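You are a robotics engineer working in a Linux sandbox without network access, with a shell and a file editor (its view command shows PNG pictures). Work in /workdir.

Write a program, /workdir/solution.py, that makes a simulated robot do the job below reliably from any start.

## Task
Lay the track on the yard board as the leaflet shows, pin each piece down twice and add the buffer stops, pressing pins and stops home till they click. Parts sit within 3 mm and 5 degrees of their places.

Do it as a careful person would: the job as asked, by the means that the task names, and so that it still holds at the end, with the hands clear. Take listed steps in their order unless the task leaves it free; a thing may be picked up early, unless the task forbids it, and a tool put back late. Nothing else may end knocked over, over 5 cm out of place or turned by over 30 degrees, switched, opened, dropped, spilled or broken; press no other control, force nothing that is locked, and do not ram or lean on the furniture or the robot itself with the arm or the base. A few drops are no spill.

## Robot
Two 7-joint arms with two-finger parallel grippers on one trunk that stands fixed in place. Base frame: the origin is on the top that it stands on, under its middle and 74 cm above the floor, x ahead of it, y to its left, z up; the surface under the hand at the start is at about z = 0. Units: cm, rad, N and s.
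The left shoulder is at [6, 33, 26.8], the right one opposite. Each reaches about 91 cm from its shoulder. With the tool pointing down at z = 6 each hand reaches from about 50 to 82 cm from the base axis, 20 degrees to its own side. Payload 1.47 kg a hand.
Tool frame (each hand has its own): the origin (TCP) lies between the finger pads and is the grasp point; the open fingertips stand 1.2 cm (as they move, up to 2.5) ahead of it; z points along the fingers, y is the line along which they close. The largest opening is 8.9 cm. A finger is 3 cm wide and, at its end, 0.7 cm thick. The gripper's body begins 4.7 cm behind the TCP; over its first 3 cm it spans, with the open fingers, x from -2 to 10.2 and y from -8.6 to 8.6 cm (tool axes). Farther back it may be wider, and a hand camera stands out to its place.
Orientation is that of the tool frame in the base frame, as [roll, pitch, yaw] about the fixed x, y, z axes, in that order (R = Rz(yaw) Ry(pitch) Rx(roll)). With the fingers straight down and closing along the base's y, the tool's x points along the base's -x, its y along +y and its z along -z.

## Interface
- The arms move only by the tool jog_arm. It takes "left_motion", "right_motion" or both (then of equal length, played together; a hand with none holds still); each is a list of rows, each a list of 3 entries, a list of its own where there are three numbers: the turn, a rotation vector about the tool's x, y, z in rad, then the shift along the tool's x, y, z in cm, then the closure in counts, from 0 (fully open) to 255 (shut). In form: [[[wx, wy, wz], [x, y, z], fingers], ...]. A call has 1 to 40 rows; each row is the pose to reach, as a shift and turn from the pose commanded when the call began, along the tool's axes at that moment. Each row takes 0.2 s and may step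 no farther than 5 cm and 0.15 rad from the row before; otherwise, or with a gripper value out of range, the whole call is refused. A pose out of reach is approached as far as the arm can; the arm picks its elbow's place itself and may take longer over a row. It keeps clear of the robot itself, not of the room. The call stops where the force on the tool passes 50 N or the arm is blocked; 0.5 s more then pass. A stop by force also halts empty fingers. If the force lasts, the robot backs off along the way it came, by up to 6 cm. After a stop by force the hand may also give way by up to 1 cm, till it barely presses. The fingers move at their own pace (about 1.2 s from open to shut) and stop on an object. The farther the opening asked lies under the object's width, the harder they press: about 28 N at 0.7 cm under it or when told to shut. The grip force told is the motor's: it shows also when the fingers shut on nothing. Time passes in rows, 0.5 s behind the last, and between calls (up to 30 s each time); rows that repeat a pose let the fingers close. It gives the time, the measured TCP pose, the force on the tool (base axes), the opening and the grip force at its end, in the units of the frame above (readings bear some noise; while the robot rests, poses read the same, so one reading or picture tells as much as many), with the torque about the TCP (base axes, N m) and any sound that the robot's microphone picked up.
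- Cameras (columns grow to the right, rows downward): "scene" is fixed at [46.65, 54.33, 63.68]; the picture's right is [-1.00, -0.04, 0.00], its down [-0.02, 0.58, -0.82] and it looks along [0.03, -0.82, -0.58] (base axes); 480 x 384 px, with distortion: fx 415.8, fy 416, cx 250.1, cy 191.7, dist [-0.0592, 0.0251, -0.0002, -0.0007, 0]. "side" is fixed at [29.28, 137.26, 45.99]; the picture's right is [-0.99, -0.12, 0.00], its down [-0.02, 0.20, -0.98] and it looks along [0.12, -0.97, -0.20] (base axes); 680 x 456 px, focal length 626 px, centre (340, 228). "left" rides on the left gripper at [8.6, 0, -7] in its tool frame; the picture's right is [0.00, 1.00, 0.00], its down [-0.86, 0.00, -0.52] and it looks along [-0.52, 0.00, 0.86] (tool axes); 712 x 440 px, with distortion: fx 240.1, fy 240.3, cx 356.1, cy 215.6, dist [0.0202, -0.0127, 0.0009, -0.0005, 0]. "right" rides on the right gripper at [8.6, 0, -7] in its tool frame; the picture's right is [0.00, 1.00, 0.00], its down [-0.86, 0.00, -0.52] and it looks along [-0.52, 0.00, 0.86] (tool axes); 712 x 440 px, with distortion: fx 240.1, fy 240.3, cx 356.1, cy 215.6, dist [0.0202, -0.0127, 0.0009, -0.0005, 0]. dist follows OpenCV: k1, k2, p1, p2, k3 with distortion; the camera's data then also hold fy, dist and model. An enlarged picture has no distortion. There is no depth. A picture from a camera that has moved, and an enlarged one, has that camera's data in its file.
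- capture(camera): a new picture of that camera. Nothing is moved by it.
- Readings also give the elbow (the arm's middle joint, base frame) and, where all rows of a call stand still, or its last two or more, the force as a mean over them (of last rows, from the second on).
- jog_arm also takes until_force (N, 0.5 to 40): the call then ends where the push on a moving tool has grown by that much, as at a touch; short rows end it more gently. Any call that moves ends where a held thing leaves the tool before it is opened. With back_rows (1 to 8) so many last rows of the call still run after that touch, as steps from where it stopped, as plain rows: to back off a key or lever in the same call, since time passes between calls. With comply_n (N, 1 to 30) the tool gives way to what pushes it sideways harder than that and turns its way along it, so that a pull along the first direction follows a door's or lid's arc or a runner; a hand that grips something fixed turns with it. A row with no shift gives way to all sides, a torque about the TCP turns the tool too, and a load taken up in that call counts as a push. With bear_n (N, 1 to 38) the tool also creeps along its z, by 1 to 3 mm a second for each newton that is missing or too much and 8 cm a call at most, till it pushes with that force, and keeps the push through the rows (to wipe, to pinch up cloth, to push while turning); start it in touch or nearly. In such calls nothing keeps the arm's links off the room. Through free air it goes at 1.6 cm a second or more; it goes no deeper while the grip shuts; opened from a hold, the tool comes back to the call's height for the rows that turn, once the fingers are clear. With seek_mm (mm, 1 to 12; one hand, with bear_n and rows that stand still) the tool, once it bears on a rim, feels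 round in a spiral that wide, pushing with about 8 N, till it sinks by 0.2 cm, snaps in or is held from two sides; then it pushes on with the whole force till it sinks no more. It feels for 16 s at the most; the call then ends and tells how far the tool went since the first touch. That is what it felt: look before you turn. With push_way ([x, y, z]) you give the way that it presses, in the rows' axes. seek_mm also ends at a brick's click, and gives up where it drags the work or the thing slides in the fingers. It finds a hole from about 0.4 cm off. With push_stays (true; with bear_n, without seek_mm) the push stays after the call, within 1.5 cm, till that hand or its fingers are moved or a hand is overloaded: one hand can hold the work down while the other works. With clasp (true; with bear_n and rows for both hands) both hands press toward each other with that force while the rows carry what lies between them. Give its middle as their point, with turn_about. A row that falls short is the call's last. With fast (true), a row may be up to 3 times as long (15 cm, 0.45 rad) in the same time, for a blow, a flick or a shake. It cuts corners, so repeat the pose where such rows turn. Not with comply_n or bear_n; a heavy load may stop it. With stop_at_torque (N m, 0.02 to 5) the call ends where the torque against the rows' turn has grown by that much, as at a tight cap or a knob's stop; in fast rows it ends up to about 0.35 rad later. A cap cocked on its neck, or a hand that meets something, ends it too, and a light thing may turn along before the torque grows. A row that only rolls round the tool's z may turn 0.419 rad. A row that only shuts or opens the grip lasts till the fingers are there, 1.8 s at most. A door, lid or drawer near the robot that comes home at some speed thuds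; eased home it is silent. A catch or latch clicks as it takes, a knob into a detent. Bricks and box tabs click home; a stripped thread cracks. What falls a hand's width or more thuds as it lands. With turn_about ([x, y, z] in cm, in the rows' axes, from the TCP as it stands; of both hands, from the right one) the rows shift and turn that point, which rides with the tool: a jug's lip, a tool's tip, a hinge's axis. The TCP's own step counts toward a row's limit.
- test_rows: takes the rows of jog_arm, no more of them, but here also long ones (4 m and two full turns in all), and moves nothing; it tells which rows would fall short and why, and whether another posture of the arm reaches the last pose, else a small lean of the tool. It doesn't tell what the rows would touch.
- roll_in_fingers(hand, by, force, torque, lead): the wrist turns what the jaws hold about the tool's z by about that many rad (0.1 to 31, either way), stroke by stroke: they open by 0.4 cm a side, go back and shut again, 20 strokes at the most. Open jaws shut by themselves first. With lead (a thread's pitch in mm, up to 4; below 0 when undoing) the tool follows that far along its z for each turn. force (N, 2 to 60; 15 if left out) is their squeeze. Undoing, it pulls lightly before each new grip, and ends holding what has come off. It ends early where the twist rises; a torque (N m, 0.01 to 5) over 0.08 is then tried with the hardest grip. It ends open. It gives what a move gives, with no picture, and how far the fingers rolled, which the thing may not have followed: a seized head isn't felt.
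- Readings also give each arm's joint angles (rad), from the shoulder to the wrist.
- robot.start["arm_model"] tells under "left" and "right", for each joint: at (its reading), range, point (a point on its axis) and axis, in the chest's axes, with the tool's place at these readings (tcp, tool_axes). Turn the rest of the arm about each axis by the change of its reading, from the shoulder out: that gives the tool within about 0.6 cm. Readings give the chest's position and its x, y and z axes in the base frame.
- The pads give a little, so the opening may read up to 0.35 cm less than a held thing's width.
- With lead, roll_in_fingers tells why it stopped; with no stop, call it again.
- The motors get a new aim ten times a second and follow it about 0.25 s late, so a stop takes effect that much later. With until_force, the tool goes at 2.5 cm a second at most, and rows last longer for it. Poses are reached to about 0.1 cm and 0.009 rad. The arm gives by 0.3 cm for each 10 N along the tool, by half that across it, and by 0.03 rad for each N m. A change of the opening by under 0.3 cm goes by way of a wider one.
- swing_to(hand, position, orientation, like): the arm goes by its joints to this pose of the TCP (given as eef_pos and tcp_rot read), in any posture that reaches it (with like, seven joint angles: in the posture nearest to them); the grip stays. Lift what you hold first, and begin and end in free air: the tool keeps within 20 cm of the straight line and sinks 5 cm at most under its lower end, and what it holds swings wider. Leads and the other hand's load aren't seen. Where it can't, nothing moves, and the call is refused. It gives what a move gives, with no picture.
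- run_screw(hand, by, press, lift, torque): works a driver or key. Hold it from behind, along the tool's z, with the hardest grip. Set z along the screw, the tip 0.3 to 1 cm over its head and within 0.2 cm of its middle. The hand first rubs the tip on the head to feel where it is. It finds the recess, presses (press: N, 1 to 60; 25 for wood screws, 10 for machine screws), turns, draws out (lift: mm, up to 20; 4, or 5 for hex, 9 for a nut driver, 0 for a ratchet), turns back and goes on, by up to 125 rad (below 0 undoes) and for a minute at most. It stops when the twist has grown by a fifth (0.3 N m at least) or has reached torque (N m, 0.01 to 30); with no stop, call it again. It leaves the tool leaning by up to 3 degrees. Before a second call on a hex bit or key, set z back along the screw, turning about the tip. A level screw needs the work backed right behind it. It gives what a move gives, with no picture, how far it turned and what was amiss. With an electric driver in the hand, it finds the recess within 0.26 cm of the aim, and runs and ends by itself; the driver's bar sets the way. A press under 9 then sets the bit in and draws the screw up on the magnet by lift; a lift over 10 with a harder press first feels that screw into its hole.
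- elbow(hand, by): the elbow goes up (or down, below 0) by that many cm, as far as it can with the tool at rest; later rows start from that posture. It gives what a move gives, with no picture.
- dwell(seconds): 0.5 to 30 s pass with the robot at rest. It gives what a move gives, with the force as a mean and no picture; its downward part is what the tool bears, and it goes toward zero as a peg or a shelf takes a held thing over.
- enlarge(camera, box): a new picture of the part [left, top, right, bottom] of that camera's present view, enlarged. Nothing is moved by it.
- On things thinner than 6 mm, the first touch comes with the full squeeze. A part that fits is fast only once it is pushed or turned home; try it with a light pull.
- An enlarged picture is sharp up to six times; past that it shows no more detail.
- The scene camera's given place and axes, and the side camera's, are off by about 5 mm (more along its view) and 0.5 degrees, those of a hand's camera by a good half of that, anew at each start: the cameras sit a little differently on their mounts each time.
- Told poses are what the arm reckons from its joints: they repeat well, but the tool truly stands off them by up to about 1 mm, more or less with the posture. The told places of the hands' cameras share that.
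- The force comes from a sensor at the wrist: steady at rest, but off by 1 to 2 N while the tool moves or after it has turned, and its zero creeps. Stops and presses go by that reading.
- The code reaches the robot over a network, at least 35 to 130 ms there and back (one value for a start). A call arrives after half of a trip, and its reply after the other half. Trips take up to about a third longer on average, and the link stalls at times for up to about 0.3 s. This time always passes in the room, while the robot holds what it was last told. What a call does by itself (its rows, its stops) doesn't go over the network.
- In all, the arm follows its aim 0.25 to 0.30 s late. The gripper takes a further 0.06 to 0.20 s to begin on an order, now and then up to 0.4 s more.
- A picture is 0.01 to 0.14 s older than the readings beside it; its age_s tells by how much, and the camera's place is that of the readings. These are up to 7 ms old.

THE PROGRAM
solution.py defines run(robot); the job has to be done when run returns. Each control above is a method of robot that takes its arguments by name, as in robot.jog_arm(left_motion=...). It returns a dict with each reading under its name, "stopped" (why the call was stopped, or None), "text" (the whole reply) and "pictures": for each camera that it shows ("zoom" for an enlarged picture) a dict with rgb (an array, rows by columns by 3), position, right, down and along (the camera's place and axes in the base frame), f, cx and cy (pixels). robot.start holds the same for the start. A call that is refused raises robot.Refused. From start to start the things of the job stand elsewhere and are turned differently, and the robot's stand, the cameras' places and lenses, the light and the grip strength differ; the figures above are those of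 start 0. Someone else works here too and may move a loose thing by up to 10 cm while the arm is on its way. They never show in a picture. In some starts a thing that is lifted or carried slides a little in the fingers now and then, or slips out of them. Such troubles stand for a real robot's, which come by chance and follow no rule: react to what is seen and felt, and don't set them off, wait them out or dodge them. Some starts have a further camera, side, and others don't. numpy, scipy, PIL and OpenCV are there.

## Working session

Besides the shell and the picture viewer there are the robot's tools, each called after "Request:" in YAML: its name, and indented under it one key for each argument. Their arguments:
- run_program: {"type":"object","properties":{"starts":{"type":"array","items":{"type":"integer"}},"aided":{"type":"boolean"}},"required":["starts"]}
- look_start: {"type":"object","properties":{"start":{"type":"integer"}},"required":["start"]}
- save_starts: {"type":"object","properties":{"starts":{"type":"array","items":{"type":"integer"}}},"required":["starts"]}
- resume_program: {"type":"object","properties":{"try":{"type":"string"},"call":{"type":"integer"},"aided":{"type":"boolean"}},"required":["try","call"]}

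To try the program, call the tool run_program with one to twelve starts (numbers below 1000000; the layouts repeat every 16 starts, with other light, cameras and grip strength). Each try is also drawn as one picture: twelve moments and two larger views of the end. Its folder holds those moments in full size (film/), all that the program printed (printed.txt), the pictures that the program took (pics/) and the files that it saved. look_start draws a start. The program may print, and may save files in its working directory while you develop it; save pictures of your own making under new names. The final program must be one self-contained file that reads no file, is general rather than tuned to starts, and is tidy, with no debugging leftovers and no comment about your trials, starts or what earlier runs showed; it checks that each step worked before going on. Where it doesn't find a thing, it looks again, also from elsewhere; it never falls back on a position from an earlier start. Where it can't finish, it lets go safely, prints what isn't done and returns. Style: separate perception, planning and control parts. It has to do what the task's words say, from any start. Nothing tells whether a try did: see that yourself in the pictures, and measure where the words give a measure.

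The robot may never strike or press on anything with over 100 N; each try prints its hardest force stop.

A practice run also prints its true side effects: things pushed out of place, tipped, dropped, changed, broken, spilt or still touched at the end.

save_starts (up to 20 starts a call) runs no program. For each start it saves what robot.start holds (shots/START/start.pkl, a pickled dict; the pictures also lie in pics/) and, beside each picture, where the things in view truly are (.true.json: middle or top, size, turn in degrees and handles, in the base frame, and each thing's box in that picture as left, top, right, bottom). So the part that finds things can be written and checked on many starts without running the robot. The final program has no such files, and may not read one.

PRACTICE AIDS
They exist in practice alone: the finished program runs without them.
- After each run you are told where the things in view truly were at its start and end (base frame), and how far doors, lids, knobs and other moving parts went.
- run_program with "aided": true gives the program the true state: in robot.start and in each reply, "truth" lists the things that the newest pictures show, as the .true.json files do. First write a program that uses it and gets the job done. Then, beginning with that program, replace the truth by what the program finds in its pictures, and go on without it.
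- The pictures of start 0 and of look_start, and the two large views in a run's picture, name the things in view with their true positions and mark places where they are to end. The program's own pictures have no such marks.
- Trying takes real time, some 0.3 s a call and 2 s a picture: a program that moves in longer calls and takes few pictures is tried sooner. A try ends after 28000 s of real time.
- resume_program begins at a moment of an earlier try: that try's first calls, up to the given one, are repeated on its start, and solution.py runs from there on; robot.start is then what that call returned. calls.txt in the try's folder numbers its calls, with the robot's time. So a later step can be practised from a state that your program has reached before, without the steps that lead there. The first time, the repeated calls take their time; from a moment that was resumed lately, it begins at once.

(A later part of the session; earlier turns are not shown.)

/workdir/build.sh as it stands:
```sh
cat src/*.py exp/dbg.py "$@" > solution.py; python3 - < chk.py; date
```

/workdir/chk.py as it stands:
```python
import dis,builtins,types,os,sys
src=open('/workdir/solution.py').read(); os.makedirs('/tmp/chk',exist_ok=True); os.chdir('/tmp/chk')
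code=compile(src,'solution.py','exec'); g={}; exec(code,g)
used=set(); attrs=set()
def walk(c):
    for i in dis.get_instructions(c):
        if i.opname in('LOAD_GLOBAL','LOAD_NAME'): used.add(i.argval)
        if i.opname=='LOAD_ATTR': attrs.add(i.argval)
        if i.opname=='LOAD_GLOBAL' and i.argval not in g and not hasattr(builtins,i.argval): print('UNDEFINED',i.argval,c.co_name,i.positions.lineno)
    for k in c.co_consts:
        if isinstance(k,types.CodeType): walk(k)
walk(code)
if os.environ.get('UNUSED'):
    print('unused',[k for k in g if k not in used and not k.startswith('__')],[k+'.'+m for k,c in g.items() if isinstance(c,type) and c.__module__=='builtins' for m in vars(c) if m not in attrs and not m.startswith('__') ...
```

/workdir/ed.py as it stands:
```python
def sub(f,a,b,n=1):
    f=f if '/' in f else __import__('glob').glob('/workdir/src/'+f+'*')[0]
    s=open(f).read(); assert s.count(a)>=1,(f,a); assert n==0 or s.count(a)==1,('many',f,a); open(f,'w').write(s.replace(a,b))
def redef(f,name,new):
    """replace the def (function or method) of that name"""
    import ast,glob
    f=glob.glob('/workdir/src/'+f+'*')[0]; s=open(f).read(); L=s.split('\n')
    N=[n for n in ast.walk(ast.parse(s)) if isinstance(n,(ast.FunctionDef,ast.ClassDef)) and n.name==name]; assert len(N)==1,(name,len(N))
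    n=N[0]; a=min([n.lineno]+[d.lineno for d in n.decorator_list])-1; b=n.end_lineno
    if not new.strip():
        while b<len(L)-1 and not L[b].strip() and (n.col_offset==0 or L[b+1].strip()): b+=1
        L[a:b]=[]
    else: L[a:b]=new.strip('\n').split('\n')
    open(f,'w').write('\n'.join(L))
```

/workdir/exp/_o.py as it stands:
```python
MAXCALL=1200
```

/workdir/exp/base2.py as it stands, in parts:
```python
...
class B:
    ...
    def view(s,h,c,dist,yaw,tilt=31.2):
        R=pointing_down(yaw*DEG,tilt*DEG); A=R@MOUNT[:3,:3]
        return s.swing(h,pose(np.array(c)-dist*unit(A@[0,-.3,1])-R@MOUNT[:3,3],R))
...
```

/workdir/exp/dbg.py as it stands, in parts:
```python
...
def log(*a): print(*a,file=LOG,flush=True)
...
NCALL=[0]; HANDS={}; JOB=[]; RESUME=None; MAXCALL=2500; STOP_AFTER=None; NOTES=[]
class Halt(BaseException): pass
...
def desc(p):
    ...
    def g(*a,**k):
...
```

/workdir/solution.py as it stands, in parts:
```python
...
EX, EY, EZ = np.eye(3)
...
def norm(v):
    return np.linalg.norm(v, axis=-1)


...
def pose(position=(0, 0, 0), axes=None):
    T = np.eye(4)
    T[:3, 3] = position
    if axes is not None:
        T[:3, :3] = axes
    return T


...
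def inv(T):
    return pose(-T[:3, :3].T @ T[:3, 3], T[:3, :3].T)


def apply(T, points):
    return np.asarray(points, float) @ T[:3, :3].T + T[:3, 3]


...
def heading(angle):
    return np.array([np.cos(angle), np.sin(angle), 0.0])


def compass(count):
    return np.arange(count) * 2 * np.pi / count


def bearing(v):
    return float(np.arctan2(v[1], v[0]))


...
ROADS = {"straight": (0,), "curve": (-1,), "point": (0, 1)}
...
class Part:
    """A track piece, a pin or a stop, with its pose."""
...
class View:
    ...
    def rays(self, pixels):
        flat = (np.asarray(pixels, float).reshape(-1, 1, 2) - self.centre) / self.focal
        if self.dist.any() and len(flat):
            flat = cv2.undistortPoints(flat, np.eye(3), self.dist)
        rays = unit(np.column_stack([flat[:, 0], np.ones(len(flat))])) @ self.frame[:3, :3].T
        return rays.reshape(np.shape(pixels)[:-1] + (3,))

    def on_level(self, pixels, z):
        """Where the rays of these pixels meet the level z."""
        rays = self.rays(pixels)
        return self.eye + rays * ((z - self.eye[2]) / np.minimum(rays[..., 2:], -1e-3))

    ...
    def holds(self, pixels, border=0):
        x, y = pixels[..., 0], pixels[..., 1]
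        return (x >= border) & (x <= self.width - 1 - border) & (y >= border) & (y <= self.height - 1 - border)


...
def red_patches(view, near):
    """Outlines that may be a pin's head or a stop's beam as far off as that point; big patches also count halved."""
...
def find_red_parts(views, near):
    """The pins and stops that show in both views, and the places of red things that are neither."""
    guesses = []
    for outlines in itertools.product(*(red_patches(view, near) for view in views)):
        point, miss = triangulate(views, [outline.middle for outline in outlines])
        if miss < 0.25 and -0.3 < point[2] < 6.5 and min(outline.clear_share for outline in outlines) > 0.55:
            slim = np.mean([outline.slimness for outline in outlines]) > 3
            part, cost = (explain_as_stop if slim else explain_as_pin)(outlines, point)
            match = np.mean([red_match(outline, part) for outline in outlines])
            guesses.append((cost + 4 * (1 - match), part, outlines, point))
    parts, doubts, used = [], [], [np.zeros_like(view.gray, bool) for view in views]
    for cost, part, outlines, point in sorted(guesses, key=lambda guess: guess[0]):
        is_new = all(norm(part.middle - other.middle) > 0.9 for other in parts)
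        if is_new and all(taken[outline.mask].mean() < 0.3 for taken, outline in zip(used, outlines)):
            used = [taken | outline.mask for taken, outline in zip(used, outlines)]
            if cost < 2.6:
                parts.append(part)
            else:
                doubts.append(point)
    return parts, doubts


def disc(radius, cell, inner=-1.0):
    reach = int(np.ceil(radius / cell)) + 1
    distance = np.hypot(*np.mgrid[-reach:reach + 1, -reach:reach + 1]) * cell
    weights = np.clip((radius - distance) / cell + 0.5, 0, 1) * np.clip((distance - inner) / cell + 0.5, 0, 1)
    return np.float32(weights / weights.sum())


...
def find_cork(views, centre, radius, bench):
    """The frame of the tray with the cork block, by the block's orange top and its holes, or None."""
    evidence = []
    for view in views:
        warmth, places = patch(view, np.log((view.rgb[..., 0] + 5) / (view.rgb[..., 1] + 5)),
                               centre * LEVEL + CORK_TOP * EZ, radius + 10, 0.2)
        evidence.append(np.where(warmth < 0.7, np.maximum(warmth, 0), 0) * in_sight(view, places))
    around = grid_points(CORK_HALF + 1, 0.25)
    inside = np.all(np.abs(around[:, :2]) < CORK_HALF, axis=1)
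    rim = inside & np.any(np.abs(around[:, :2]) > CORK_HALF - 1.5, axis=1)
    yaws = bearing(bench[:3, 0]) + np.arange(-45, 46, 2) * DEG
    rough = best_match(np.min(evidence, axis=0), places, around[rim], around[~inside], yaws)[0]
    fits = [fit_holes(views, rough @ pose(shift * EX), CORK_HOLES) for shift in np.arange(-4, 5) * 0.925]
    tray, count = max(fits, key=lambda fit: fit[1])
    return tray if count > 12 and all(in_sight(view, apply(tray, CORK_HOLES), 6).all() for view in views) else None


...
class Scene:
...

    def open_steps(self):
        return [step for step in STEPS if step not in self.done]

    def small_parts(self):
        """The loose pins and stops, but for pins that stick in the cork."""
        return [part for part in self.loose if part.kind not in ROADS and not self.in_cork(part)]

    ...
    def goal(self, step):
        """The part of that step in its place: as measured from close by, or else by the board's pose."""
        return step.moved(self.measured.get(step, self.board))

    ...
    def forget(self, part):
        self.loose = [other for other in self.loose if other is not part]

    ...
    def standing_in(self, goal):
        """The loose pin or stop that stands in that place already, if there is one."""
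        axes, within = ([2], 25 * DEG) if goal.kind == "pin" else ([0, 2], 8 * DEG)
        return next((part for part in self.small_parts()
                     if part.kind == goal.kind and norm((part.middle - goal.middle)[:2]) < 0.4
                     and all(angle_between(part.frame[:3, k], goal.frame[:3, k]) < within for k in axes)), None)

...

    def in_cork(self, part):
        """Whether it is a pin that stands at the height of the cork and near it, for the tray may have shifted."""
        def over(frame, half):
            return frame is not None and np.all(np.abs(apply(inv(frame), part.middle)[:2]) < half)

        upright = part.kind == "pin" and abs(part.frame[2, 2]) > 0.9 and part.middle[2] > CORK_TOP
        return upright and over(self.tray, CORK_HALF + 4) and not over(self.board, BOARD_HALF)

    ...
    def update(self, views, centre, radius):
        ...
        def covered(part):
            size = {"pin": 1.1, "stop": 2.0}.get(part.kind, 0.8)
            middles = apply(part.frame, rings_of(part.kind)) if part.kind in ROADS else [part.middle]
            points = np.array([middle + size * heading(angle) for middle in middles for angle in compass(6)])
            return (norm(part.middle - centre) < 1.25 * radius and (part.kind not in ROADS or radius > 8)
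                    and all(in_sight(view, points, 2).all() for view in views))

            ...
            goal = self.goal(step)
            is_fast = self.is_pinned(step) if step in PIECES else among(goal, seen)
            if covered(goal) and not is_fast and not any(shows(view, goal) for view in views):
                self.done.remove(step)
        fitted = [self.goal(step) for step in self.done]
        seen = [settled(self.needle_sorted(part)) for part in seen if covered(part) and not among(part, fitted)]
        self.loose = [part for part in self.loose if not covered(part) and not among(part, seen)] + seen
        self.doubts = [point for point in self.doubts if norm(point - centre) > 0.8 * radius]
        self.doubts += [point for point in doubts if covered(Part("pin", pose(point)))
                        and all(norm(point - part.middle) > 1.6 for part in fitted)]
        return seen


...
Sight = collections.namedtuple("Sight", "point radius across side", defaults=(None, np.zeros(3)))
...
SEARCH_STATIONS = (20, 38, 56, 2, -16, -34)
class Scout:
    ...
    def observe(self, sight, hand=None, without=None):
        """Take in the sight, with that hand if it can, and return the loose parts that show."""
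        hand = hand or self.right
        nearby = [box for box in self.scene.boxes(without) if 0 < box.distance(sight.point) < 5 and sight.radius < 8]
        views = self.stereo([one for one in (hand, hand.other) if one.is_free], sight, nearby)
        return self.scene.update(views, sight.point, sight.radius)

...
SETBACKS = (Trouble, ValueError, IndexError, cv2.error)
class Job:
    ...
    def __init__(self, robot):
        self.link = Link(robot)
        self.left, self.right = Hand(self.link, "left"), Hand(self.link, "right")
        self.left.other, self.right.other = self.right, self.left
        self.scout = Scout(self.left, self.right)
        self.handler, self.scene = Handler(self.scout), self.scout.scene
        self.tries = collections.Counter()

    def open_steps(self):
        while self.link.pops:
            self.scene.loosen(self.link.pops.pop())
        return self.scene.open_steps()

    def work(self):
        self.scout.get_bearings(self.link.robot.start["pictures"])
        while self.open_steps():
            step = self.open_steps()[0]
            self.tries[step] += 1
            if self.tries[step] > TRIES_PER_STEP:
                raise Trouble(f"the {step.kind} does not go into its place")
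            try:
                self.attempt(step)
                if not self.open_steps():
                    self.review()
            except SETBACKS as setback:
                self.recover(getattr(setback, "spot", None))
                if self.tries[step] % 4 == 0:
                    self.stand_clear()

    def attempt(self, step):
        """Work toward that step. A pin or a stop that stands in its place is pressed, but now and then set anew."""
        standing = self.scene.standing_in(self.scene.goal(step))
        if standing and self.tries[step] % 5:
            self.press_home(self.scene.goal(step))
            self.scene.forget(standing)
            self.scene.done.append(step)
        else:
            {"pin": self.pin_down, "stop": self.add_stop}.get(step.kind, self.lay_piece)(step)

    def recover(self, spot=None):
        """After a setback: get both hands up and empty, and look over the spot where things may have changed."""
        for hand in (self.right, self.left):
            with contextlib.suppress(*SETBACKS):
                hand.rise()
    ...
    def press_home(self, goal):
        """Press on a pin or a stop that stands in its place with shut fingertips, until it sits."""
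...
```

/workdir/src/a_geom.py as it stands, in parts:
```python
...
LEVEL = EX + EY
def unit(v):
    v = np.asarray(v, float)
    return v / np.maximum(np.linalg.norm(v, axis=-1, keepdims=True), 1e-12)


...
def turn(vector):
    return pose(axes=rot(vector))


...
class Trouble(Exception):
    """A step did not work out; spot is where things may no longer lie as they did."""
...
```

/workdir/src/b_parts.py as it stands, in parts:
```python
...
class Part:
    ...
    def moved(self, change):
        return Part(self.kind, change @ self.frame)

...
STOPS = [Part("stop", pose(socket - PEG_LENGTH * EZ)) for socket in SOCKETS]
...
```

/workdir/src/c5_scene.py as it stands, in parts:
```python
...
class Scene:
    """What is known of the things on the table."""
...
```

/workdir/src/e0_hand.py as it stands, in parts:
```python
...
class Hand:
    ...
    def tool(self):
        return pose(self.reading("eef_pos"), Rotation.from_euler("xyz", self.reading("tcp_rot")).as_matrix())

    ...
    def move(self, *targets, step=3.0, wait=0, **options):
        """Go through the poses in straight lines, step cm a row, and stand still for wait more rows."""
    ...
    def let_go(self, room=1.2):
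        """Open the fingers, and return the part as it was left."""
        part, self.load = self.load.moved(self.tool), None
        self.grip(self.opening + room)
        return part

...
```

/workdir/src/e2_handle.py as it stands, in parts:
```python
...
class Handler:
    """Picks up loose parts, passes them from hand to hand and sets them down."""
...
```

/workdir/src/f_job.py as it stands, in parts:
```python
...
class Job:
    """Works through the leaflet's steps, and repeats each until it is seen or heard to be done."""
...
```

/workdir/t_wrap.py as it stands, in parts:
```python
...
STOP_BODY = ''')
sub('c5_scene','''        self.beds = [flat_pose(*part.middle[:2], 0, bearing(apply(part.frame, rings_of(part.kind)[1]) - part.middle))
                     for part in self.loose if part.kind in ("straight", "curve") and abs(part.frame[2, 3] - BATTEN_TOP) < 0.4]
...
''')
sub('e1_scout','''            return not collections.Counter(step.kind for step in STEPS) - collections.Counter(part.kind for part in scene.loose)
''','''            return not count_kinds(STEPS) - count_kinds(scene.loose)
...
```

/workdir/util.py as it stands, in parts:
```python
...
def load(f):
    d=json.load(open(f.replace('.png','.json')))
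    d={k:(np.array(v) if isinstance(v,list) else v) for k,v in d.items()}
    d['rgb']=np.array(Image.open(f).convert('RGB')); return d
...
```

View /workdir/v/a.png

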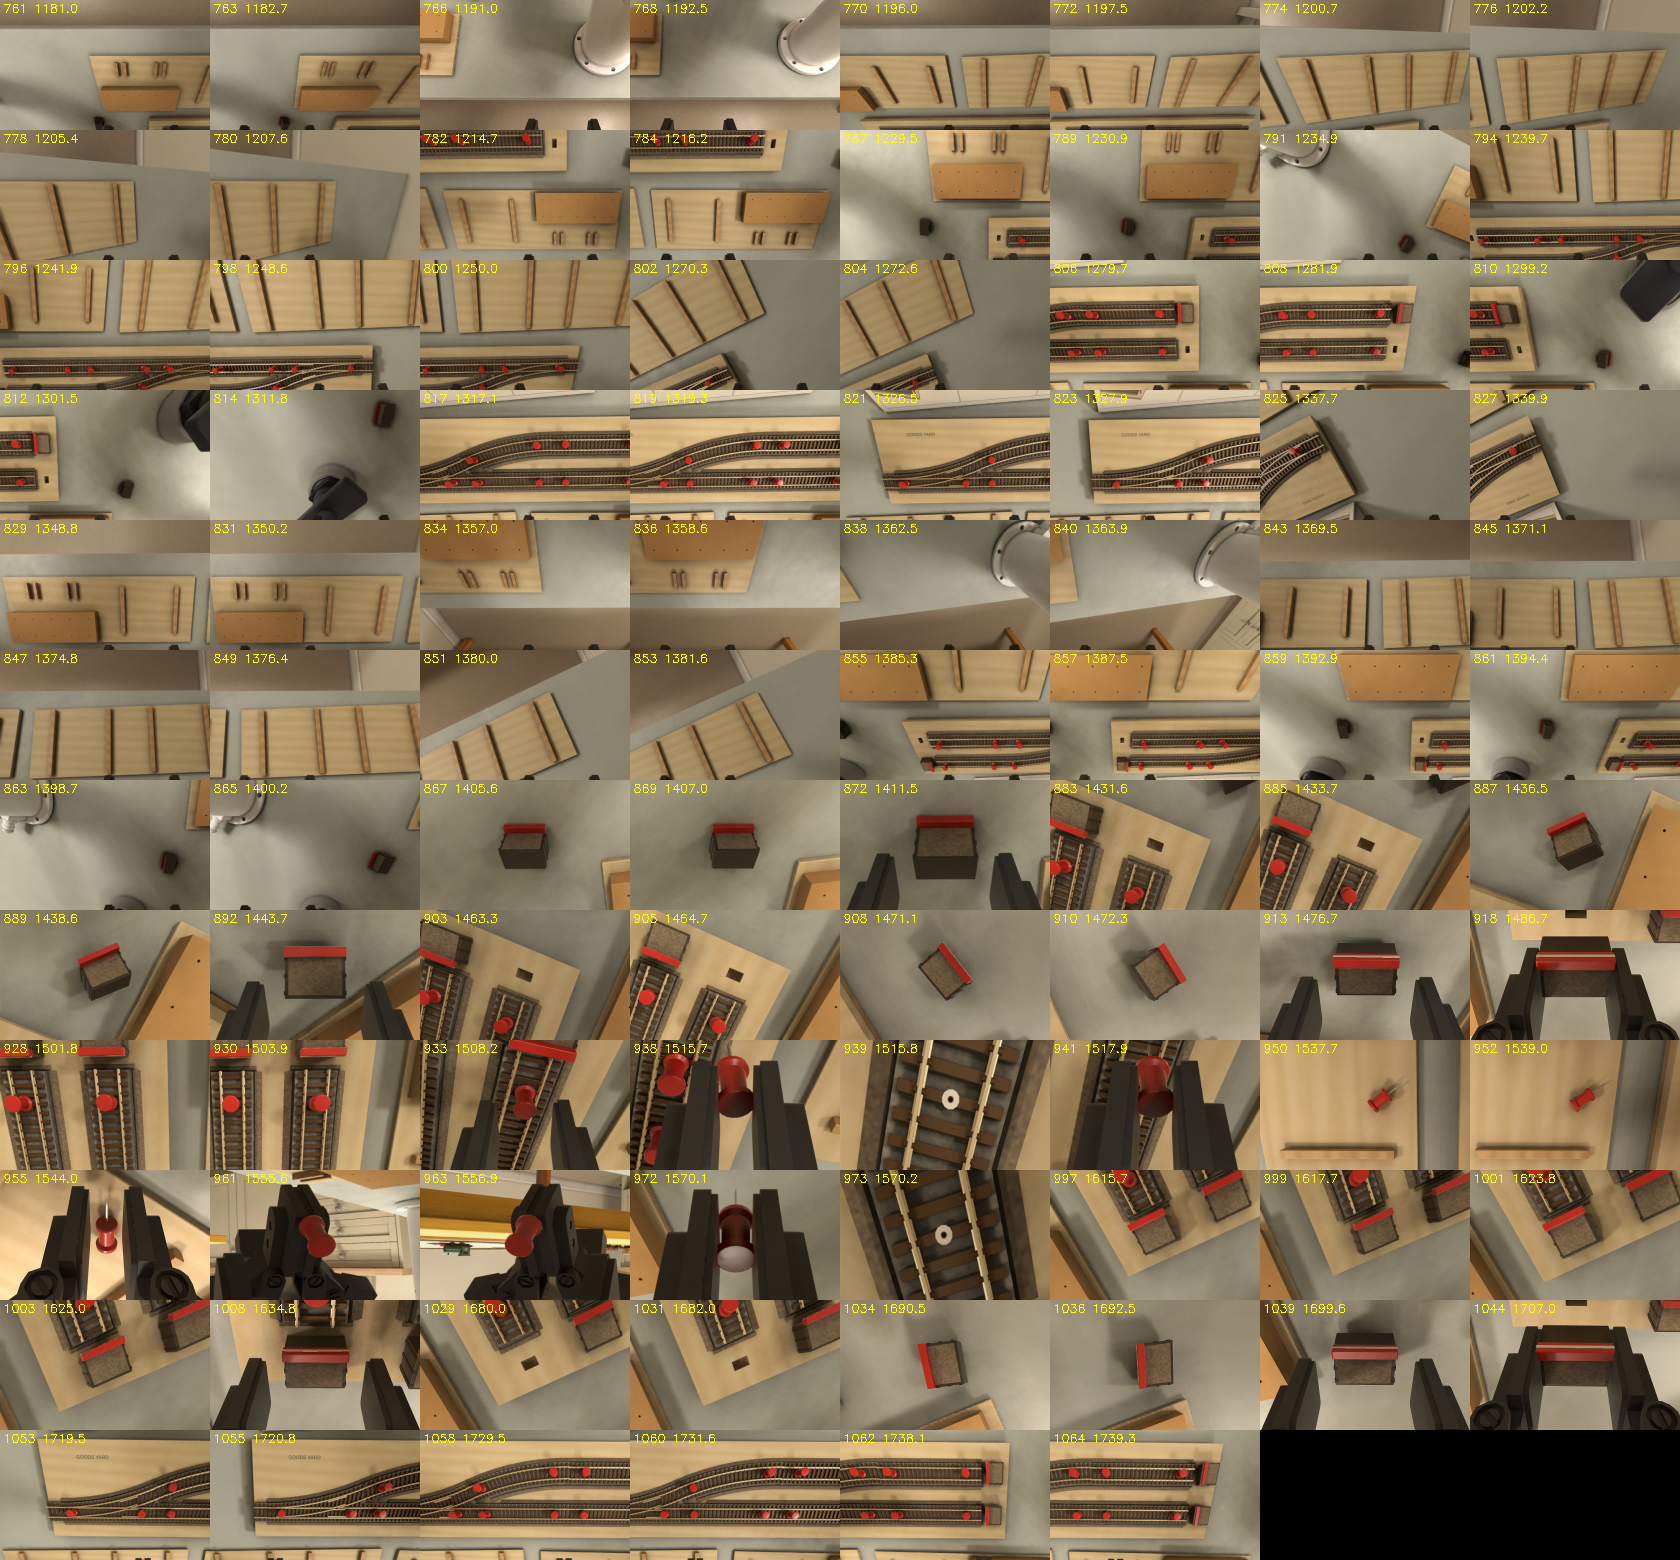

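```bash
cd /workdir && cat > cshow <<'EOF'
#!/usr/bin/env python3
# cshow RUN_START lo hi [w] : pictures of a clean run between those calls
import glob,cv2,numpy as np,re,sys
d='runs/'+sys.argv[1].replace('_','_start'); lo,hi=int(sys.argv[2]),int(sys.argv[3]); w=int(sys.argv[4]) if len(sys.argv)>4 else 280
calls=[l.split() for l in open(d+'/calls.txt') if l[0].isdigit()]
pc=[c for c in calls if c[3]=='enlarge']
fs=sorted(glob.glob(d+'/pics/*_zoom.png'),key=lambda f:int(re.findall(r'(\d+)_zoom',f)[0]))
T=[]
for c,f in zip(pc,fs):
    if lo<=int(c[0])<=hi:
        im=cv2.resize(cv2.imread(f),(w,int(w*.618)),interpolation=cv2.INTER_AREA); cv2.putText(im,c[0]+' '+c[1],(3,12),0,0.4,(0,255,255),1); T.append(im)
n=1680//w
while len(T)%n: T.append(T[0]*0)
cv2.imwrite('v/a.png',np.vstack([np.hstack(T[i:i+n]) for i in range(0,len(T),n)]))
EOF
chmod +x cshow; ./cshow 051_109 690 760; cat lib.py | head -60
```

```text
import glob,pickle,os,sys,time,json
from PIL import Image
for _f in sorted(glob.glob('/workdir/src/*.py')): exec(compile(open(_f).read(),_f,'exec'))
np.set_printoptions(precision=3,suppress=True,linewidth=200)
def save(f,a): Image.fromarray(np.clip(np.asarray(a),0,255).astype(np.uint8)).save(f)
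def start(i): return pickle.load(open(f'shots/{i}/start.pkl','rb'))
def toolof(r,h): return pose(r[h+'_eef_pos'],Rotation.from_euler('xyz',r[h+'_tcp_rot']).as_matrix())
def views(d,only=None):
    ix=f'{d}/index.json'
    if not os.path.exists(ix): json.dump({str(int(np.array(Image.open(f).convert('RGB'),np.int64).sum())):f for f in glob.glob(d+'/pics/*.png')},open(ix,'w'))
    sig=json.load(open(ix)); out={}
    for f in sorted(glob.glob(d+'/v*.pkl')):
        n=int(f[-8:-4])
        if only is not None and n not in only: continue
        r=pickle.load(open(f,'rb'))
        if str(r['sig']) not in sig: continue
        r['pic']['rgb']=np.array(Image.open(sig[str(r['sig'])]).convert('RGB')); v=View(r['pic']); v.told=v.frame; v.cam=r['cam']; v.truth=r['truth']; v.read=r['read']; v.n=n
        if v.cam in('left','right'): v.tool=toolof(r['read'],v.cam); v.opening=r['read'][v.cam+'_grip_width']
        if r.get('mount') is not None: v.frame=v.tool@r['mount']
        elif (d,v.cam) in MOUNTS: v.frame=v.tool@MOUNTS[d,v.cam]
        out[n]=v
    return out
def ortho(v,F,x0,x1,y0,y1,z,res):
    X,Y=np.meshgrid(np.arange(x0,x1,res),np.arange(y1,y0,-res)); m=v.project(apply(F,np.stack([X,Y,X*0+z],-1))).astype(np.float32)
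    return cv2.remap(v.rgb,m[...,0],m[...,1],cv2.INTER_LINEAR)
def grid(ims,n):
    h=max(i.shape[0] for i in ims);w=max(i.shape[1] for i in ims)
    M=np.zeros((h*((len(ims)+n-1)//n),w*n,3),np.uint8)
    for k,i in enumerate(ims): M[k//n*h:k//n*h+i.shape[0],k%n*w:k%n*w+i.shape[1]]=np.clip(i if i.ndim==3 else i[...,None],0,255)
    return M
def label(im,t): 
    im=np.ascontiguousarray(np.clip(im,0,255).astype(np.uint8)); cv2.putText(im,str(t),(3,14),0,.5,(0,255,255),1,cv2.LINE_AA); return im
MOUNTS=pickle.load(open('/workdir/exp/mounts.pkl','rb')) if os.path.exists('/workdir/exp/mounts.pkl') else {}
NOM=pose([8.6,0,-7],Rotation.from_matrix(np.array([[0,1,0],[-.8556,0,-.5177],[-.5177,0,.8556]]).T).as_matrix())
def runs(p): return sorted(glob.glob('runs/%s_*'%p),key=lambda s:int(s.split('start')[1]))
def trueboard(d):
    import tr
    t=[t for t in tr.truth(int(d.split('start')[1])%16) if t['name']=='yard board'][0]; return flat_pose(*t['centre'][:2],0,t['yaw']*DEG)
def drawpin(v,P,o=None,r=2.4,size=260):
    c=v.project(apply(P,[0,0,.6])); s=size/(2*r*v.scale(P[:3,3])); A=np.array([[s,0,size/2-s*c[0]],[0,s,size/2-s*c[1]]])
    im=np.ascontiguousarray(np.clip(cv2.warpAffine(v.rgb,A,(size,size),flags=cv2.INTER_CUBIC)*1.3,0,255).astype(np.uint8)); f=lambda p:np.round((p*s+A[:,2])*16).astype(np.int32)
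    m=np.zeros((size,size),np.uint8)
    for so in HEAD_SOLIDS: cv2.fillConvexPoly(m,cv2.convexHull(f(v.project(apply(P,so)))),1,shift=4)
    for k in cv2.findContours(m,cv2.RETR_EXTERNAL,cv2.CHAIN_APPROX_NONE)[0]:
        for p in k[::3,0]: im[p[1],p[0]]=(0,255,0)
    cv2.circle(im,tuple(int(x) for x in f(v.project(apply(P,[0,0,NEEDLE_END])))),40,(0,255,0),1,cv2.LINE_AA,4)
    if o is not None:
        for p in f(o.pixels[::2])//16:
            if 0<=p[0]<size and 0<=p[1]<size: im[p[1],p[0]]=(0,200,255)
    return im
def pairs(d):
    V=views(d); out=[]
    for l in open(d+'/log.txt'):
        if l.startswith('PAIR'):
            w=l.split(); p=np.array(eval(l[l.index('['):l.index(']')+1])); r=float(l[l.index(']')+1:].split()[0])
            if int(w[1]) in V and int(w[2]) in V: out.append(((V[int(w[1])],V[int(w[2])]),p,r))
    return out
def truepins(d):
    import tr
    return [t for t in tr.truth(int(d.split('start')[1])%16) if t['name']=='push pin']
```

View /workdir/v/a.png

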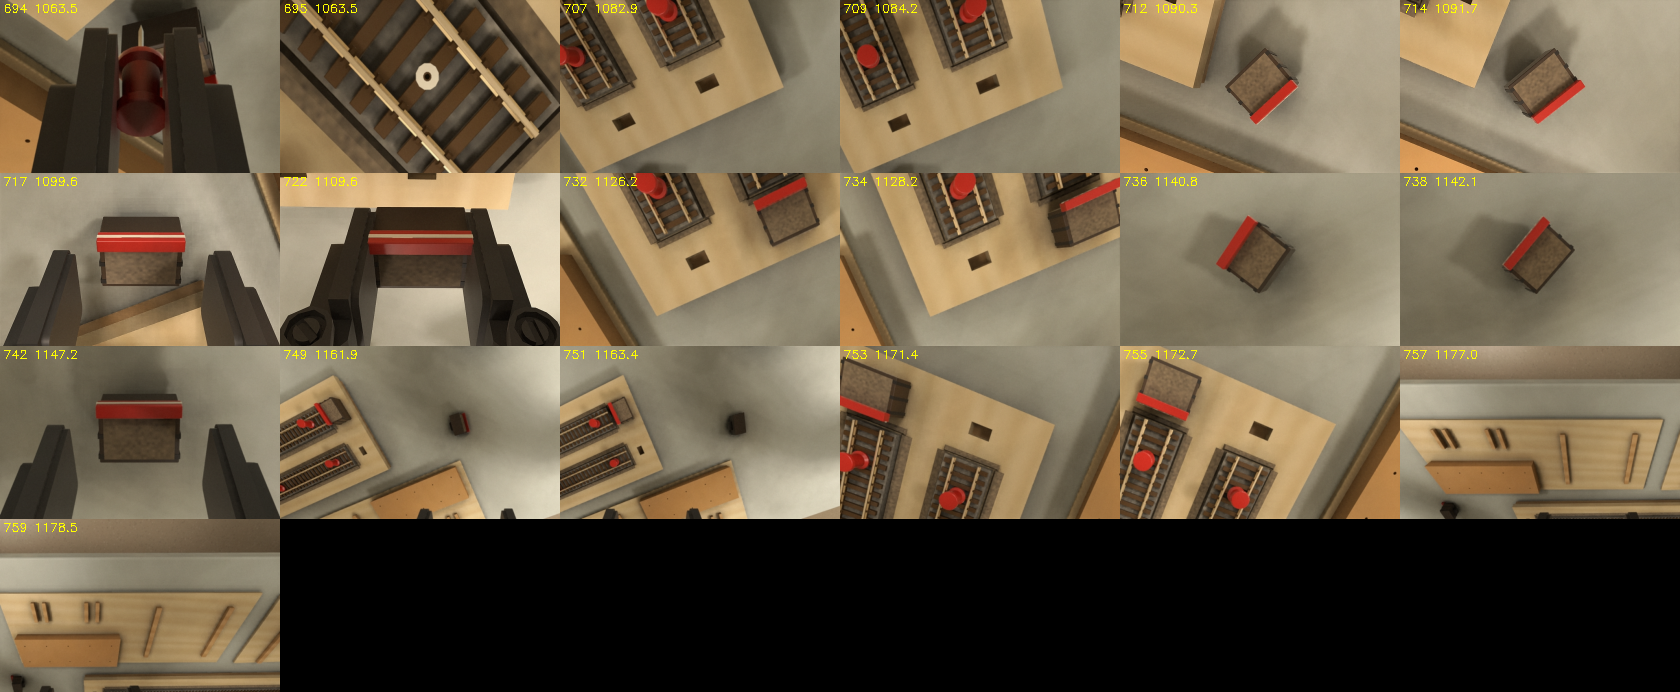

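```bash
cd /workdir && cp solution.py solution_051.py && cat > t_fix.py <<'EOF'
from ed import *
sub('c2_red','''    return parts, doubts
''','''    return parts, doubts


def stray_reds(view, near, known):
    """Rough places of the red patches that lie toward none of the known points, as one view alone tells them."""
    pixels = [outline.middle for outline in red_patches(view, near)]
    return [view.on_level(pixel, 1.2) for pixel in pixels
            if all(norm(np.cross(point - view.eye, view.rays(pixel))) > 2.2 for point in known)]
''')
sub('c5_scene','''        self.doubts += [point for point in doubts if covered(Part("pin", pose(point)))
                        and all(norm(point - part.middle) > 1.6 for part in fitted)]
''','''        for view in views:
            known = doubts + [part.middle for part in fitted + self.loose if part.kind not in ROADS]
            doubts += [point for point in stray_reds(view, centre, known) if self.on_table(point)]
        self.doubts += [point for point in doubts if covered(Part("pin", pose(point)))
                        and all(norm(point - part.middle) > 1.6 for part in fitted)]
''')
sub('c5_scene','''    def in_cork(self, part):''','''    def on_table(self, point):
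        """Whether the point lies between the table's edge and the leaflet."""
        return -31 < apply(inv(self.bench), point)[1] < 10.5

    def in_cork(self, part):''')
redef('e1_scout','search','''
    def look_round(self, point):
        """Look at something unclear from above and then from all sides, until a loose part shows there."""
        for side in [np.zeros(3)] + [heading(angle) for angle in compass(4)]:
            if not any(norm(part.middle - point) < 3 for part in self.scene.small_parts()):
                with contextlib.suppress(Trouble):
                    self.observe(Sight(point, 5, bearing(np.cross(EZ, side)) if side.any() else None, side))

    def search(self, is_found, rows):
        """Look along these rows, and closely at whatever is unclear, until is_found() holds."""
        scene, examined = self.scene, []
        for (aside, radius, (x, y)), along in itertools.product(rows, SEARCH_STATIONS):
            for point in scene.doubts[::-1][:3]:
                if not is_found() and all(norm(point - other) > 3 for other in examined):
                    examined.append(point)
                    self.look_round(point)
            if is_found():
                return
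            across, side = bearing(scene.bench[:3, abs(x)]), scene.bench[:3, :3] @ (x, y, 0)
            with contextlib.suppress(Trouble):
                self.observe(Sight(apply(scene.bench, (along, aside, 1)), radius, across, side))
''')
redef('f_job','attempt','''
    def attempt(self, step):
        """Work toward that step. A pin or a stop that stands in its place is pressed; if that fails, it is set anew."""
        standing = self.scene.standing_in(self.scene.goal(step))
        if standing and self.vain_presses < 3:
            self.vain_presses += 1
            self.press_home(self.scene.goal(step))
            self.vain_presses = 0
            self.scene.forget(standing)
            self.scene.done.append(step)
        else:
            self.vain_presses = 0
            {"pin": self.pin_down, "stop": self.add_stop}.get(step.kind, self.lay_piece)(step)
''')
sub('f_job','self.tries = collections.Counter()','self.tries, self.vain_presses = collections.Counter(), 0')
sub('f_job','''    def open_steps(self):
''','''    def open_steps(self):
        if self.link.pops:
            print("Setback: something popped loose")
''')
sub('f_job','''            except SETBACKS as setback:
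                self.recover(''','''            except SETBACKS as setback:
                print("Setback:", setback)
                self.recover(''')
EOF
python3 t_fix.py && awk 'length>120 {print FILENAME":"FNR": "length}' src/*.py; UNUSED=1 sh build.sh exp/_o.py; ls exp; cat exp/e15.py; grep -l "stop" exp/e*.py; cat rs.py
```

```text
unused [] []
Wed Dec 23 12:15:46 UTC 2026
_o.py
_resume.py
ba.py
base.py
base2.py
cal.py
corr.pkl
dbg.py
dbg_old.py
e1.py
e10.py
e11.py
e12.py
e13.py
e14.py
e15.py
e16.py
e17.py
e2.py
e3.py
e4.py
e5.py
e6.py
e7.py
e8.py
e9.py
mounts.pkl
ov.py
pf.py
roll.py
roll2.py
rolls.pkl
s12.py
stop.npy
t1.py
t2.py
t3.py
t4.py
tb.py
MAXCALL=600
Scene.open_steps=lambda s:[p for p in PIECES if p not in s.done]; TRIES_PER_STEP=10
Job.review=lambda s:None
_sp=Job.set_piece; DROPS=collections.Counter()
def _set(self,hand,goal):
    k=len(self.scene.done); DROPS[k]+=1
    if DROPS[k]<=1:
        rng=np.random.default_rng(NCALL[0]+int(hand.tool[0,3]*100))
        tools=[p@inv(hand.load.frame) for p in places_of(goal)]
        t=min((approach(t,hand.opening,hand.load)[0] for t in tools),key=lambda t:pose_gap(t,hand.aim)[1])
        s=rng.uniform(0.1,0.9); ch=inv(hand.aim)@t
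        if pose_gap(t,hand.aim)[1]<1.5: hand.move(hand.aim@pose(s*ch[:3,3],rot(s*rotvec(ch[:3,:3]))))
        log('DROP',desc(hand.load.moved(hand.tool)))
        raise Trouble('dropped',hand.let_go().middle)
    return _sp(self,hand,goal)
Job.set_piece=_set
exp/e8.py
import sys,base64,zlib
d='runs/'+sys.argv[1].replace('_','_start')
open('exp/_resume.py','w').write('RESUME=%r\n'%base64.b64encode(zlib.compress(open('%s/s%04d.pkl'%(d,int(sys.argv[2])),'rb').read()))+'\n'.join(sys.argv[3:])+'\n')
```

```bash
cd /workdir && cat > exp/e18.py <<'EOF'
MAXCALL=700
Scene.open_steps=lambda s:[p for p in STOPS if p not in s.done]
Job.review=lambda s:None
_pk=Handler.pick; DROPS=collections.Counter()
def _pick(self,way):
    _pk(self,way)
    hand=way.hand
    if way.part.kind=='stop' and all(g.name=='fit' for g in way.grasps):
        k=len(self.scene.done); DROPS[k]+=1
        if DROPS[k]<=2:
            rng=np.random.default_rng(NCALL[0]+int(hand.tool[0,3]*100))
            goal=self.scene.goal(STOPS[k]); d=(goal.middle-hand.aim[:3,3])*LEVEL
            d=unit(d)*min(norm(d),rng.uniform(0,8))
            with contextlib.suppress(Trouble):
                hand.move(pose(d+rng.uniform(-2,0.5)*EZ)@hand.aim@turn(np.r_[rng.uniform(-.15,.15),rng.uniform(-.3,.3),0]))
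            log('DROP',desc(hand.load.moved(hand.tool)))
            raise Trouble('dropped',hand.let_go().middle)
Handler.pick=_pick
_print=print
def print(*a,**k):
    if 'file' in k or not str(a[0]).startswith('Setback'): _print(*a,**k)
EOF
sh build.sh exp/e18.py
```

```text
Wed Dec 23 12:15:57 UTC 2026
```

Request:
run_program:
  starts: [109,2,7,12]
  aided: true

```text
start 109: the program ran to its end; ended at 956 s after 531 calls; force stops 0; side effects: none; picture: runs/052_start109/film.png
truly, at the start (base frame, cm): yard board middle [43.9, -31.1, 1.6], turned 135.0 degrees; ballasted track point middle [48.2, -10.3, 1.8], turned 135.0 degrees; ballasted straight track middle [81.2, -36.9, 1.8], turned 137.0 degrees; ballasted straight track middle [67.0, -23.6, 1.8], turned 137.0 degrees; ballasted curved track middle [62.3, -28.8, 1.8], turned 137.0 degrees; ballasted straight track middle [76.5, -42.0, 1.8], turned 137.0 degrees; push pin middle [36.6, 15.9, 0.6], turned -162.0 degrees; push pin middle [42.1, 7.5, 0.6], turned -141.0 degrees; push pin middle [55.2, -4.5, 0.6], turned -174.0 degrees; push pin middle [62.3, -8.0, 0.6], turned -12.0 degrees; push pin middle [26.8, 15.6, 0.6], turned -66.0 degrees; push pin middle [20.2, 1.0, 0.6], turned 94.0 degrees; push pin middle [35.4, 5.5, 1.2], turned 178.0 degrees; push pin middle [22.7, 9.2, 0.6], turned -23.0 degrees; push pin middle [24.0, 14.8, 0.6], turned 42.0 degrees; push pin middle [52.8, -2.8, 0.6], turned -62.0 degrees
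truly, at the end (base frame, cm): yard board middle [43.8, -31.1, 1.6], turned 135.0 degrees; ballasted track point middle [48.2, -10.3, 1.8], turned 135.0 degrees; ballasted straight track middle [81.2, -36.9, 1.8], turned 137.0 degrees; ballasted straight track middle [67.0, -23.6, 1.8], turned 137.0 degrees; ballasted curved track middle [62.3, -28.8, 1.8], turned 137.0 degrees; ballasted straight track middle [76.5, -42.0, 1.8], turned 137.0 degrees; push pin middle [36.6, 15.9, 0.6], turned -162.0 degrees; push pin middle [42.1, 7.5, 0.6], turned -141.0 degrees; push pin middle [55.2, -4.5, 0.6], turned -174.0 degrees; push pin middle [62.3, -8.0, 0.6], turned -12.0 degrees; push pin middle [26.8, 15.6, 0.6], turned -66.0 degrees; push pin middle [15.6, 0.9, 0.6], turned 81.0 degrees; push pin middle [35.4, 5.5, 1.2], turned 178.0 degrees; push pin middle [22.7, 9.2, 0.6], turned -23.0 degrees; push pin middle [24.0, 14.8, 0.6], turned 42.0 degrees; push pin middle [52.8, -2.8, 0.6], turned -62.0 degrees
Giving up: the stop does not go into its place
Not done: 1 x stop
523 calls 11 troubles

start 2: the program ran to its end; ended at 894 s after 480 calls; force stops 0; side effects: yard stop2 on the floor; picture: runs/052_start2/film.png
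truly, at the start (base frame, cm): yard board middle [47.4, -41.7, 1.6], turned 135.0 degrees; ballasted track point middle [51.8, -20.9, 1.8], turned 135.0 degrees; ballasted straight track middle [84.7, -49.0, 1.8], turned 136.0 degrees; ballasted straight track middle [70.6, -35.6, 1.8], turned 136.0 degrees; ballasted curved track middle [65.8, -40.7, 1.8], turned 136.0 degrees; ballasted straight track middle [79.9, -54.1, 1.8], turned 136.0 degrees; push pin middle [32.9, 8.7, 0.6], turned -14.0 degrees; push pin middle [15.0, -5.9, 0.6], turned -120.0 degrees; push pin middle [54.4, -10.7, 0.6], turned -3.0 degrees; push pin middle [20.0, -19.9, 0.6], turned -101.0 degrees; push pin middle [25.8, -12.8, 0.6], turned -117.0 degrees; push pin middle [28.1, -9.7, 0.6], turned -167.0 degrees; push pin middle [59.4, -20.4, 1.2], turned 56.0 degrees; push pin middle [61.5, -27.3, 0.6], turned -117.0 degrees; push pin middle [28.5, 6.0, 0.6], turned -114.0 degrees; push pin middle [21.6, -9.4, 0.6], turned -65.0 degrees
truly, at the end (base frame, cm): yard board middle [47.4, -41.7, 1.6], turned 135.0 degrees; ballasted track point middle [51.8, -20.9, 1.8], turned 135.0 degrees; ballasted straight track middle [84.7, -49.0, 1.8], turned 136.0 degrees; ballasted straight track middle [70.6, -35.6, 1.8], turned 136.0 degrees; ballasted curved track middle [65.8, -40.7, 1.8], turned 136.0 degrees; ballasted straight track middle [79.9, -54.1, 1.8], turned 136.0 degrees; push pin middle [32.9, 8.7, 0.6], turned -14.0 degrees; push pin middle [15.0, -5.9, 0.6], turned -120.0 degrees; push pin middle [54.4, -10.7, 0.6], turned -3.0 degrees; push pin middle [20.0, -19.9, 0.6], turned -101.0 degrees; push pin middle [25.8, -12.8, 0.6], turned -117.0 degrees; push pin middle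 [28.1, -9.7, 0.6], turned -167.0 degrees; push pin middle [59.5, -20.2, 1.2], turned 56.0 degrees; push pin middle [61.5, -27.3, 0.6], turned -117.0 degrees; push pin middle [28.5, 6.0, 0.6], turned -114.0 degrees; push pin middle [21.8, -9.8, 0.6], turned -63.0 degrees
Giving up: the stop does not go into its place
Not done: 2 x stop
480 calls 11 troubles

start 7: the program ran to its end; ended at 1322 s after 700 calls; force stops 0; side effects: none; picture: runs/052_start7/film.png
truly, at the start (base frame, cm): yard board middle [47.4, -41.7, 1.6], turned 135.0 degrees; ballasted track point middle [51.8, -20.9, 1.8], turned 135.0 degrees; ballasted straight track middle [84.5, -49.1, 1.8], turned 131.0 degrees; ballasted straight track middle [71.9, -34.4, 1.8], turned 131.0 degrees; ballasted curved track middle [66.6, -38.9, 1.8], turned 131.0 degrees; ballasted straight track middle [79.2, -53.7, 1.8], turned 131.0 degrees; push pin middle [35.5, -15.4, 0.6], turned 30.0 degrees; push pin middle [60.6, -19.8, 1.2], turned -53.0 degrees; push pin middle [31.9, -13.2, 0.6], turned -135.0 degrees; push pin middle [47.4, -23.9, 1.2], turned 91.0 degrees; push pin middle [16.2, 0.1, 0.6], turned -127.0 degrees; push pin middle [18.9, -15.1, 0.6], turned 64.0 degrees; push pin middle [26.9, -3.5, 0.6], turned -122.0 degrees; push pin middle [48.5, -6.6, 0.6], turned 142.0 degrees; push pin middle [26.5, -14.9, 0.6], turned -20.0 degrees; push pin middle [14.2, -10.6, 0.6], turned -86.0 degrees
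truly, at the end (base frame, cm): yard board middle [47.4, -41.7, 1.6], turned 135.0 degrees; ballasted track point middle [51.8, -20.9, 1.8], turned 135.0 degrees; ballasted straight track middle [84.5, -49.1, 1.8], turned 131.0 degrees; ballasted straight track middle [71.9, -34.4, 1.8], turned 131.0 degrees; ballasted curved track middle [66.6, -38.9, 1.8], turned 131.0 degrees; ballasted straight track middle [79.2, -53.7, 1.8], turned 131.0 degrees; push pin middle [35.5, -15.4, 0.6], turned 30.0 degrees; push pin middle [60.6, -19.8, 1.2], turned -53.0 degrees; push pin middle [31.9, -13.2, 0.6], turned -135.0 degrees; push pin middle [47.4, -23.9, 1.2], turned 91.0 degrees; push pin middle [16.2, 0.1, 0.6], turned -127.0 degrees; push pin middle [18.9, -15.1, 0.6], turned 64.0 degrees; push pin middle [27.2, -2.6, 0.6], turned -107.0 degrees; push pin middle [48.5, -6.6, 0.6], turned 142.0 degrees; push pin middle [26.5, -14.9, 0.6], turned -20.0 degrees; push pin middle [14.2, -10.6, 0.6], turned -86.0 degrees
halted
700 calls 19 troubles

start 12: the program ran to its end; ended at 1127 s after 564 calls; force stops 0; side effects: none; picture: runs/052_start12/film.png
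truly, at the start (base frame, cm): yard board middle [47.4, -41.7, 1.6], turned 135.0 degrees; ballasted track point middle [51.8, -20.9, 1.8], turned 135.0 degrees; ballasted straight track middle [85.4, -48.5, 1.8], turned 131.0 degrees; ballasted straight track middle [72.7, -33.8, 1.8], turned 131.0 degrees; ballasted curved track middle [67.4, -38.4, 1.8], turned 131.0 degrees; ballasted straight track middle [80.2, -53.1, 1.8], turned 131.0 degrees; push pin middle [47.6, -2.1, 0.6], turned 67.0 degrees; push pin middle [45.7, 0.1, 0.6], turned -64.0 degrees; push pin middle [49.5, -28.1, 1.2], turned 53.0 degrees; push pin middle [30.2, -4.3, 2.5], turned 18.0 degrees; push pin middle [21.1, -4.6, 0.6], turned -48.0 degrees; push pin middle [24.7, 6.1, 0.6], turned -10.0 degrees; push pin middle [48.3, -24.7, 1.2], turned -31.0 degrees; push pin middle [36.6, -13.9, 2.5], turned -117.0 degrees; push pin middle [39.1, -0.5, 1.5], turned 135.0 degrees; push pin middle [39.9, -3.4, 1.2], turned -11.0 degrees
truly, at the end (base frame, cm): yard board middle [47.4, -41.7, 1.6], turned 135.0 degrees; ballasted track point middle [51.8, -20.9, 1.8], turned 135.0 degrees; ballasted straight track middle [85.4, -48.5, 1.8], turned 131.0 degrees; ballasted straight track middle [72.7, -33.8, 1.8], turned 131.0 degrees; ballasted curved track middle [67.4, -38.4, 1.8], turned 131.0 degrees; ballasted straight track middle [80.2, -53.1, 1.8], turned 131.0 degrees; push pin middle [47.6, -2.1, 0.6], turned 67.0 degrees; push pin middle [45.7, 0.1, 0.6], turned -64.0 degrees; push pin middle [49.5, -28.1, 1.2], turned 53.0 degrees; push pin middle [30.2, -4.3, 2.5], turned 18.0 degrees; push pin middle [21.1, -4.6, 0.6], turned -48.0 degrees; push pin middle [24.7, 6.1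, 0.6], turned -10.0 degrees; push pin middle [48.3, -24.7, 1.2], turned -31.0 degrees; push pin middle [36.6, -13.9, 2.5], turned -117.0 degrees; push pin middle [39.1, -0.5, 1.5], turned 135.0 degrees; push pin middle [39.9, -3.4, 1.2], turned -11.0 degrees
Giving up: the stop does not go into its place
Not done: 1 x stop
564 calls 12 troubles
```

```bash
cd /workdir && cat > sl <<'EOF'
#!/bin/bash
# stop events
awk '/^# /{n=$2} /^(DROP|!!|> pick|> push_clear|> clear_round|> push_in|> tip|> right_up)/{print n": "$0}' runs/${1/_/_start}/log.txt | sed 's/Way//; s/  */ /g; s/> pick//' | cut -c1-${W:-110}
EOF
chmod +x sl; ./sl 052_109; echo; ./sl 052_2 | head -30; cat show
```

```text
44:  (2.4 stop(32.15,-5.34,2.00|153,0) left [('fit', 4.6, 0.0)])
48: !! 48 pick the stop has been moved
62:  (4.6 stop(36.25,2.19,2.00|153,0) left [('fit', 4.6, 1.5)])
72: DROP stop(35.05,2.39,6.92|154,-6)
73: !! 73 attempt dropped
87:  (4.7 stop(46.41,-4.46,2.00|-107,0) left [('fit', 4.6, 1.5)])
95: DROP stop(45.42,-3.79,6.94|-107,-8)
96: !! 96 attempt dropped
110:  (11.1 stop(40.45,1.51,1.48|160,80) right [('move', 4.6, 9.6)])
130:  (7.4 stop(34.20,-6.94,1.70|-165,36) right [('move', 4.6, 6.5)])
152:  (0.7 stop(32.80,-2.98,2.00|-165,0) left [('fit', 4.6, 0.0)])
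161: > push_in left 0.25
187:  (15.1 stop(46.58,-0.65,1.48|-110,80) right [('move', 4.6, 13.3)])
190: !! 190 pick the stop has been moved
211:  (21.2 stop(46.56,-0.64,1.48|-113,80) right [('move', 4.6, 13.3)])
214: !! 214 pick the stop has been moved
231:  (26.7 stop(46.55,-0.63,1.49|-112,81) right [('move', 4.6, 12.6)])
253:  (8.3 stop(30.03,-13.71,3.68|-164,79) right [('move', 4.6, 7.9)])
273:  (1.3 stop(37.05,-13.96,4.10|-165,0) right [('fit', 4.6, 0.0)])
281: DROP stop(31.52,-9.00,8.54|-166,13)
282: !! 282 attempt dropped
294: !! 294 inspect the stop is not where it was
314: !! 314 inspect the stop is not where it was
335: !! 335 inspect the stop is not where it was
370:  (12.7 stop(39.99,-5.68,1.79|-64,-3) left [('move', 3.9, 12.3)])
395:  (1.5 stop(35.99,-6.02,2.00|136,0) right [('fit', 4.6, 0.0)])
402: DROP stop(32.90,-5.18,8.70|135,9)
403: !! 403 attempt dropped
417: > push_clear stop(29.57,-2.29,1.28|148,-80)
437: > push_clear stop(29.19,-6.80,1.09|-12,-59)
457: > push_clear stop(29.61,-9.16,1.30|-1,-43)
477: !! 477 inspect the stop is not where it was
491: > push_clear stop(31.06,-9.12,1.19|-1,-87)
511: > push_clear stop(29.07,-9.15,1.46|-9,-68)

49:  (0.5 stop(39.12,-22.46,2.60|-49,0) left [('fit', 4.6, 0.0)])
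57: DROP stop(36.98,-18.45,7.25|-48,10)
58: !! 58 attempt dropped
72:  (8.5 stop(24.96,-28.07,1.96|-114,1) right [('move', 4.6, 8.0)])
93:  (0.7 stop(47.08,-8.95,2.00|-75,0) left [('fit', 4.6, 0.0)])
101: DROP stop(46.47,-8.51,8.12|-76,-10)
102: !! 102 attempt dropped
174:  (19.1 stop(44.11,-2.64,0.59|69,-25) right [('move', 4.6, 18.2)])
177: !! 177 pick the stop has been moved
191:  (25.5 stop(44.06,-2.53,0.48|77,-26) left [('move', 3.9, 25.0)])
216:  (8.5 stop(49.01,-12.37,3.25|-97,78) left [('move', 4.6, 8.2)])
221: !! 221 pick the stop has been moved
251:  (12.5 stop(46.89,-11.90,1.75|159,0) left [('move', 3.9, 11.9)])
257: !! 257 pick the fingers do not get down round the stop
287:  (13.1 stop(47.19,-12.68,1.68|-115,-2) right [('move', 3.9, 12.5)])
307: !! 307 inspect the stop is not where it was
331: !! 331 inspect the stop is not where it was
363: !! 363 inspect the stop is not where it was
388: !! 388 inspect the stop is not where it was
410:  (12.5 stop(46.31,-12.01,1.58|7,0) right [('move', 3.9, 12.0)])
430:  (8.7 stop(51.02,-8.89,1.37|-41,-82) right [('move', 4.6, 8.2)])
433: !! 433 pick the stop has been moved
446:  (12.8 stop(51.54,-9.38,1.23|137,-37) left [('move', 4.6, 6.5)])
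470:  (18.6 stop(46.90,-9.41,0.74|75,-6) right [('move', 4.6, 17.9)])
474: !! 474 pick the stop has been moved
A="$*" python3 - < /workdir/sh.py
```

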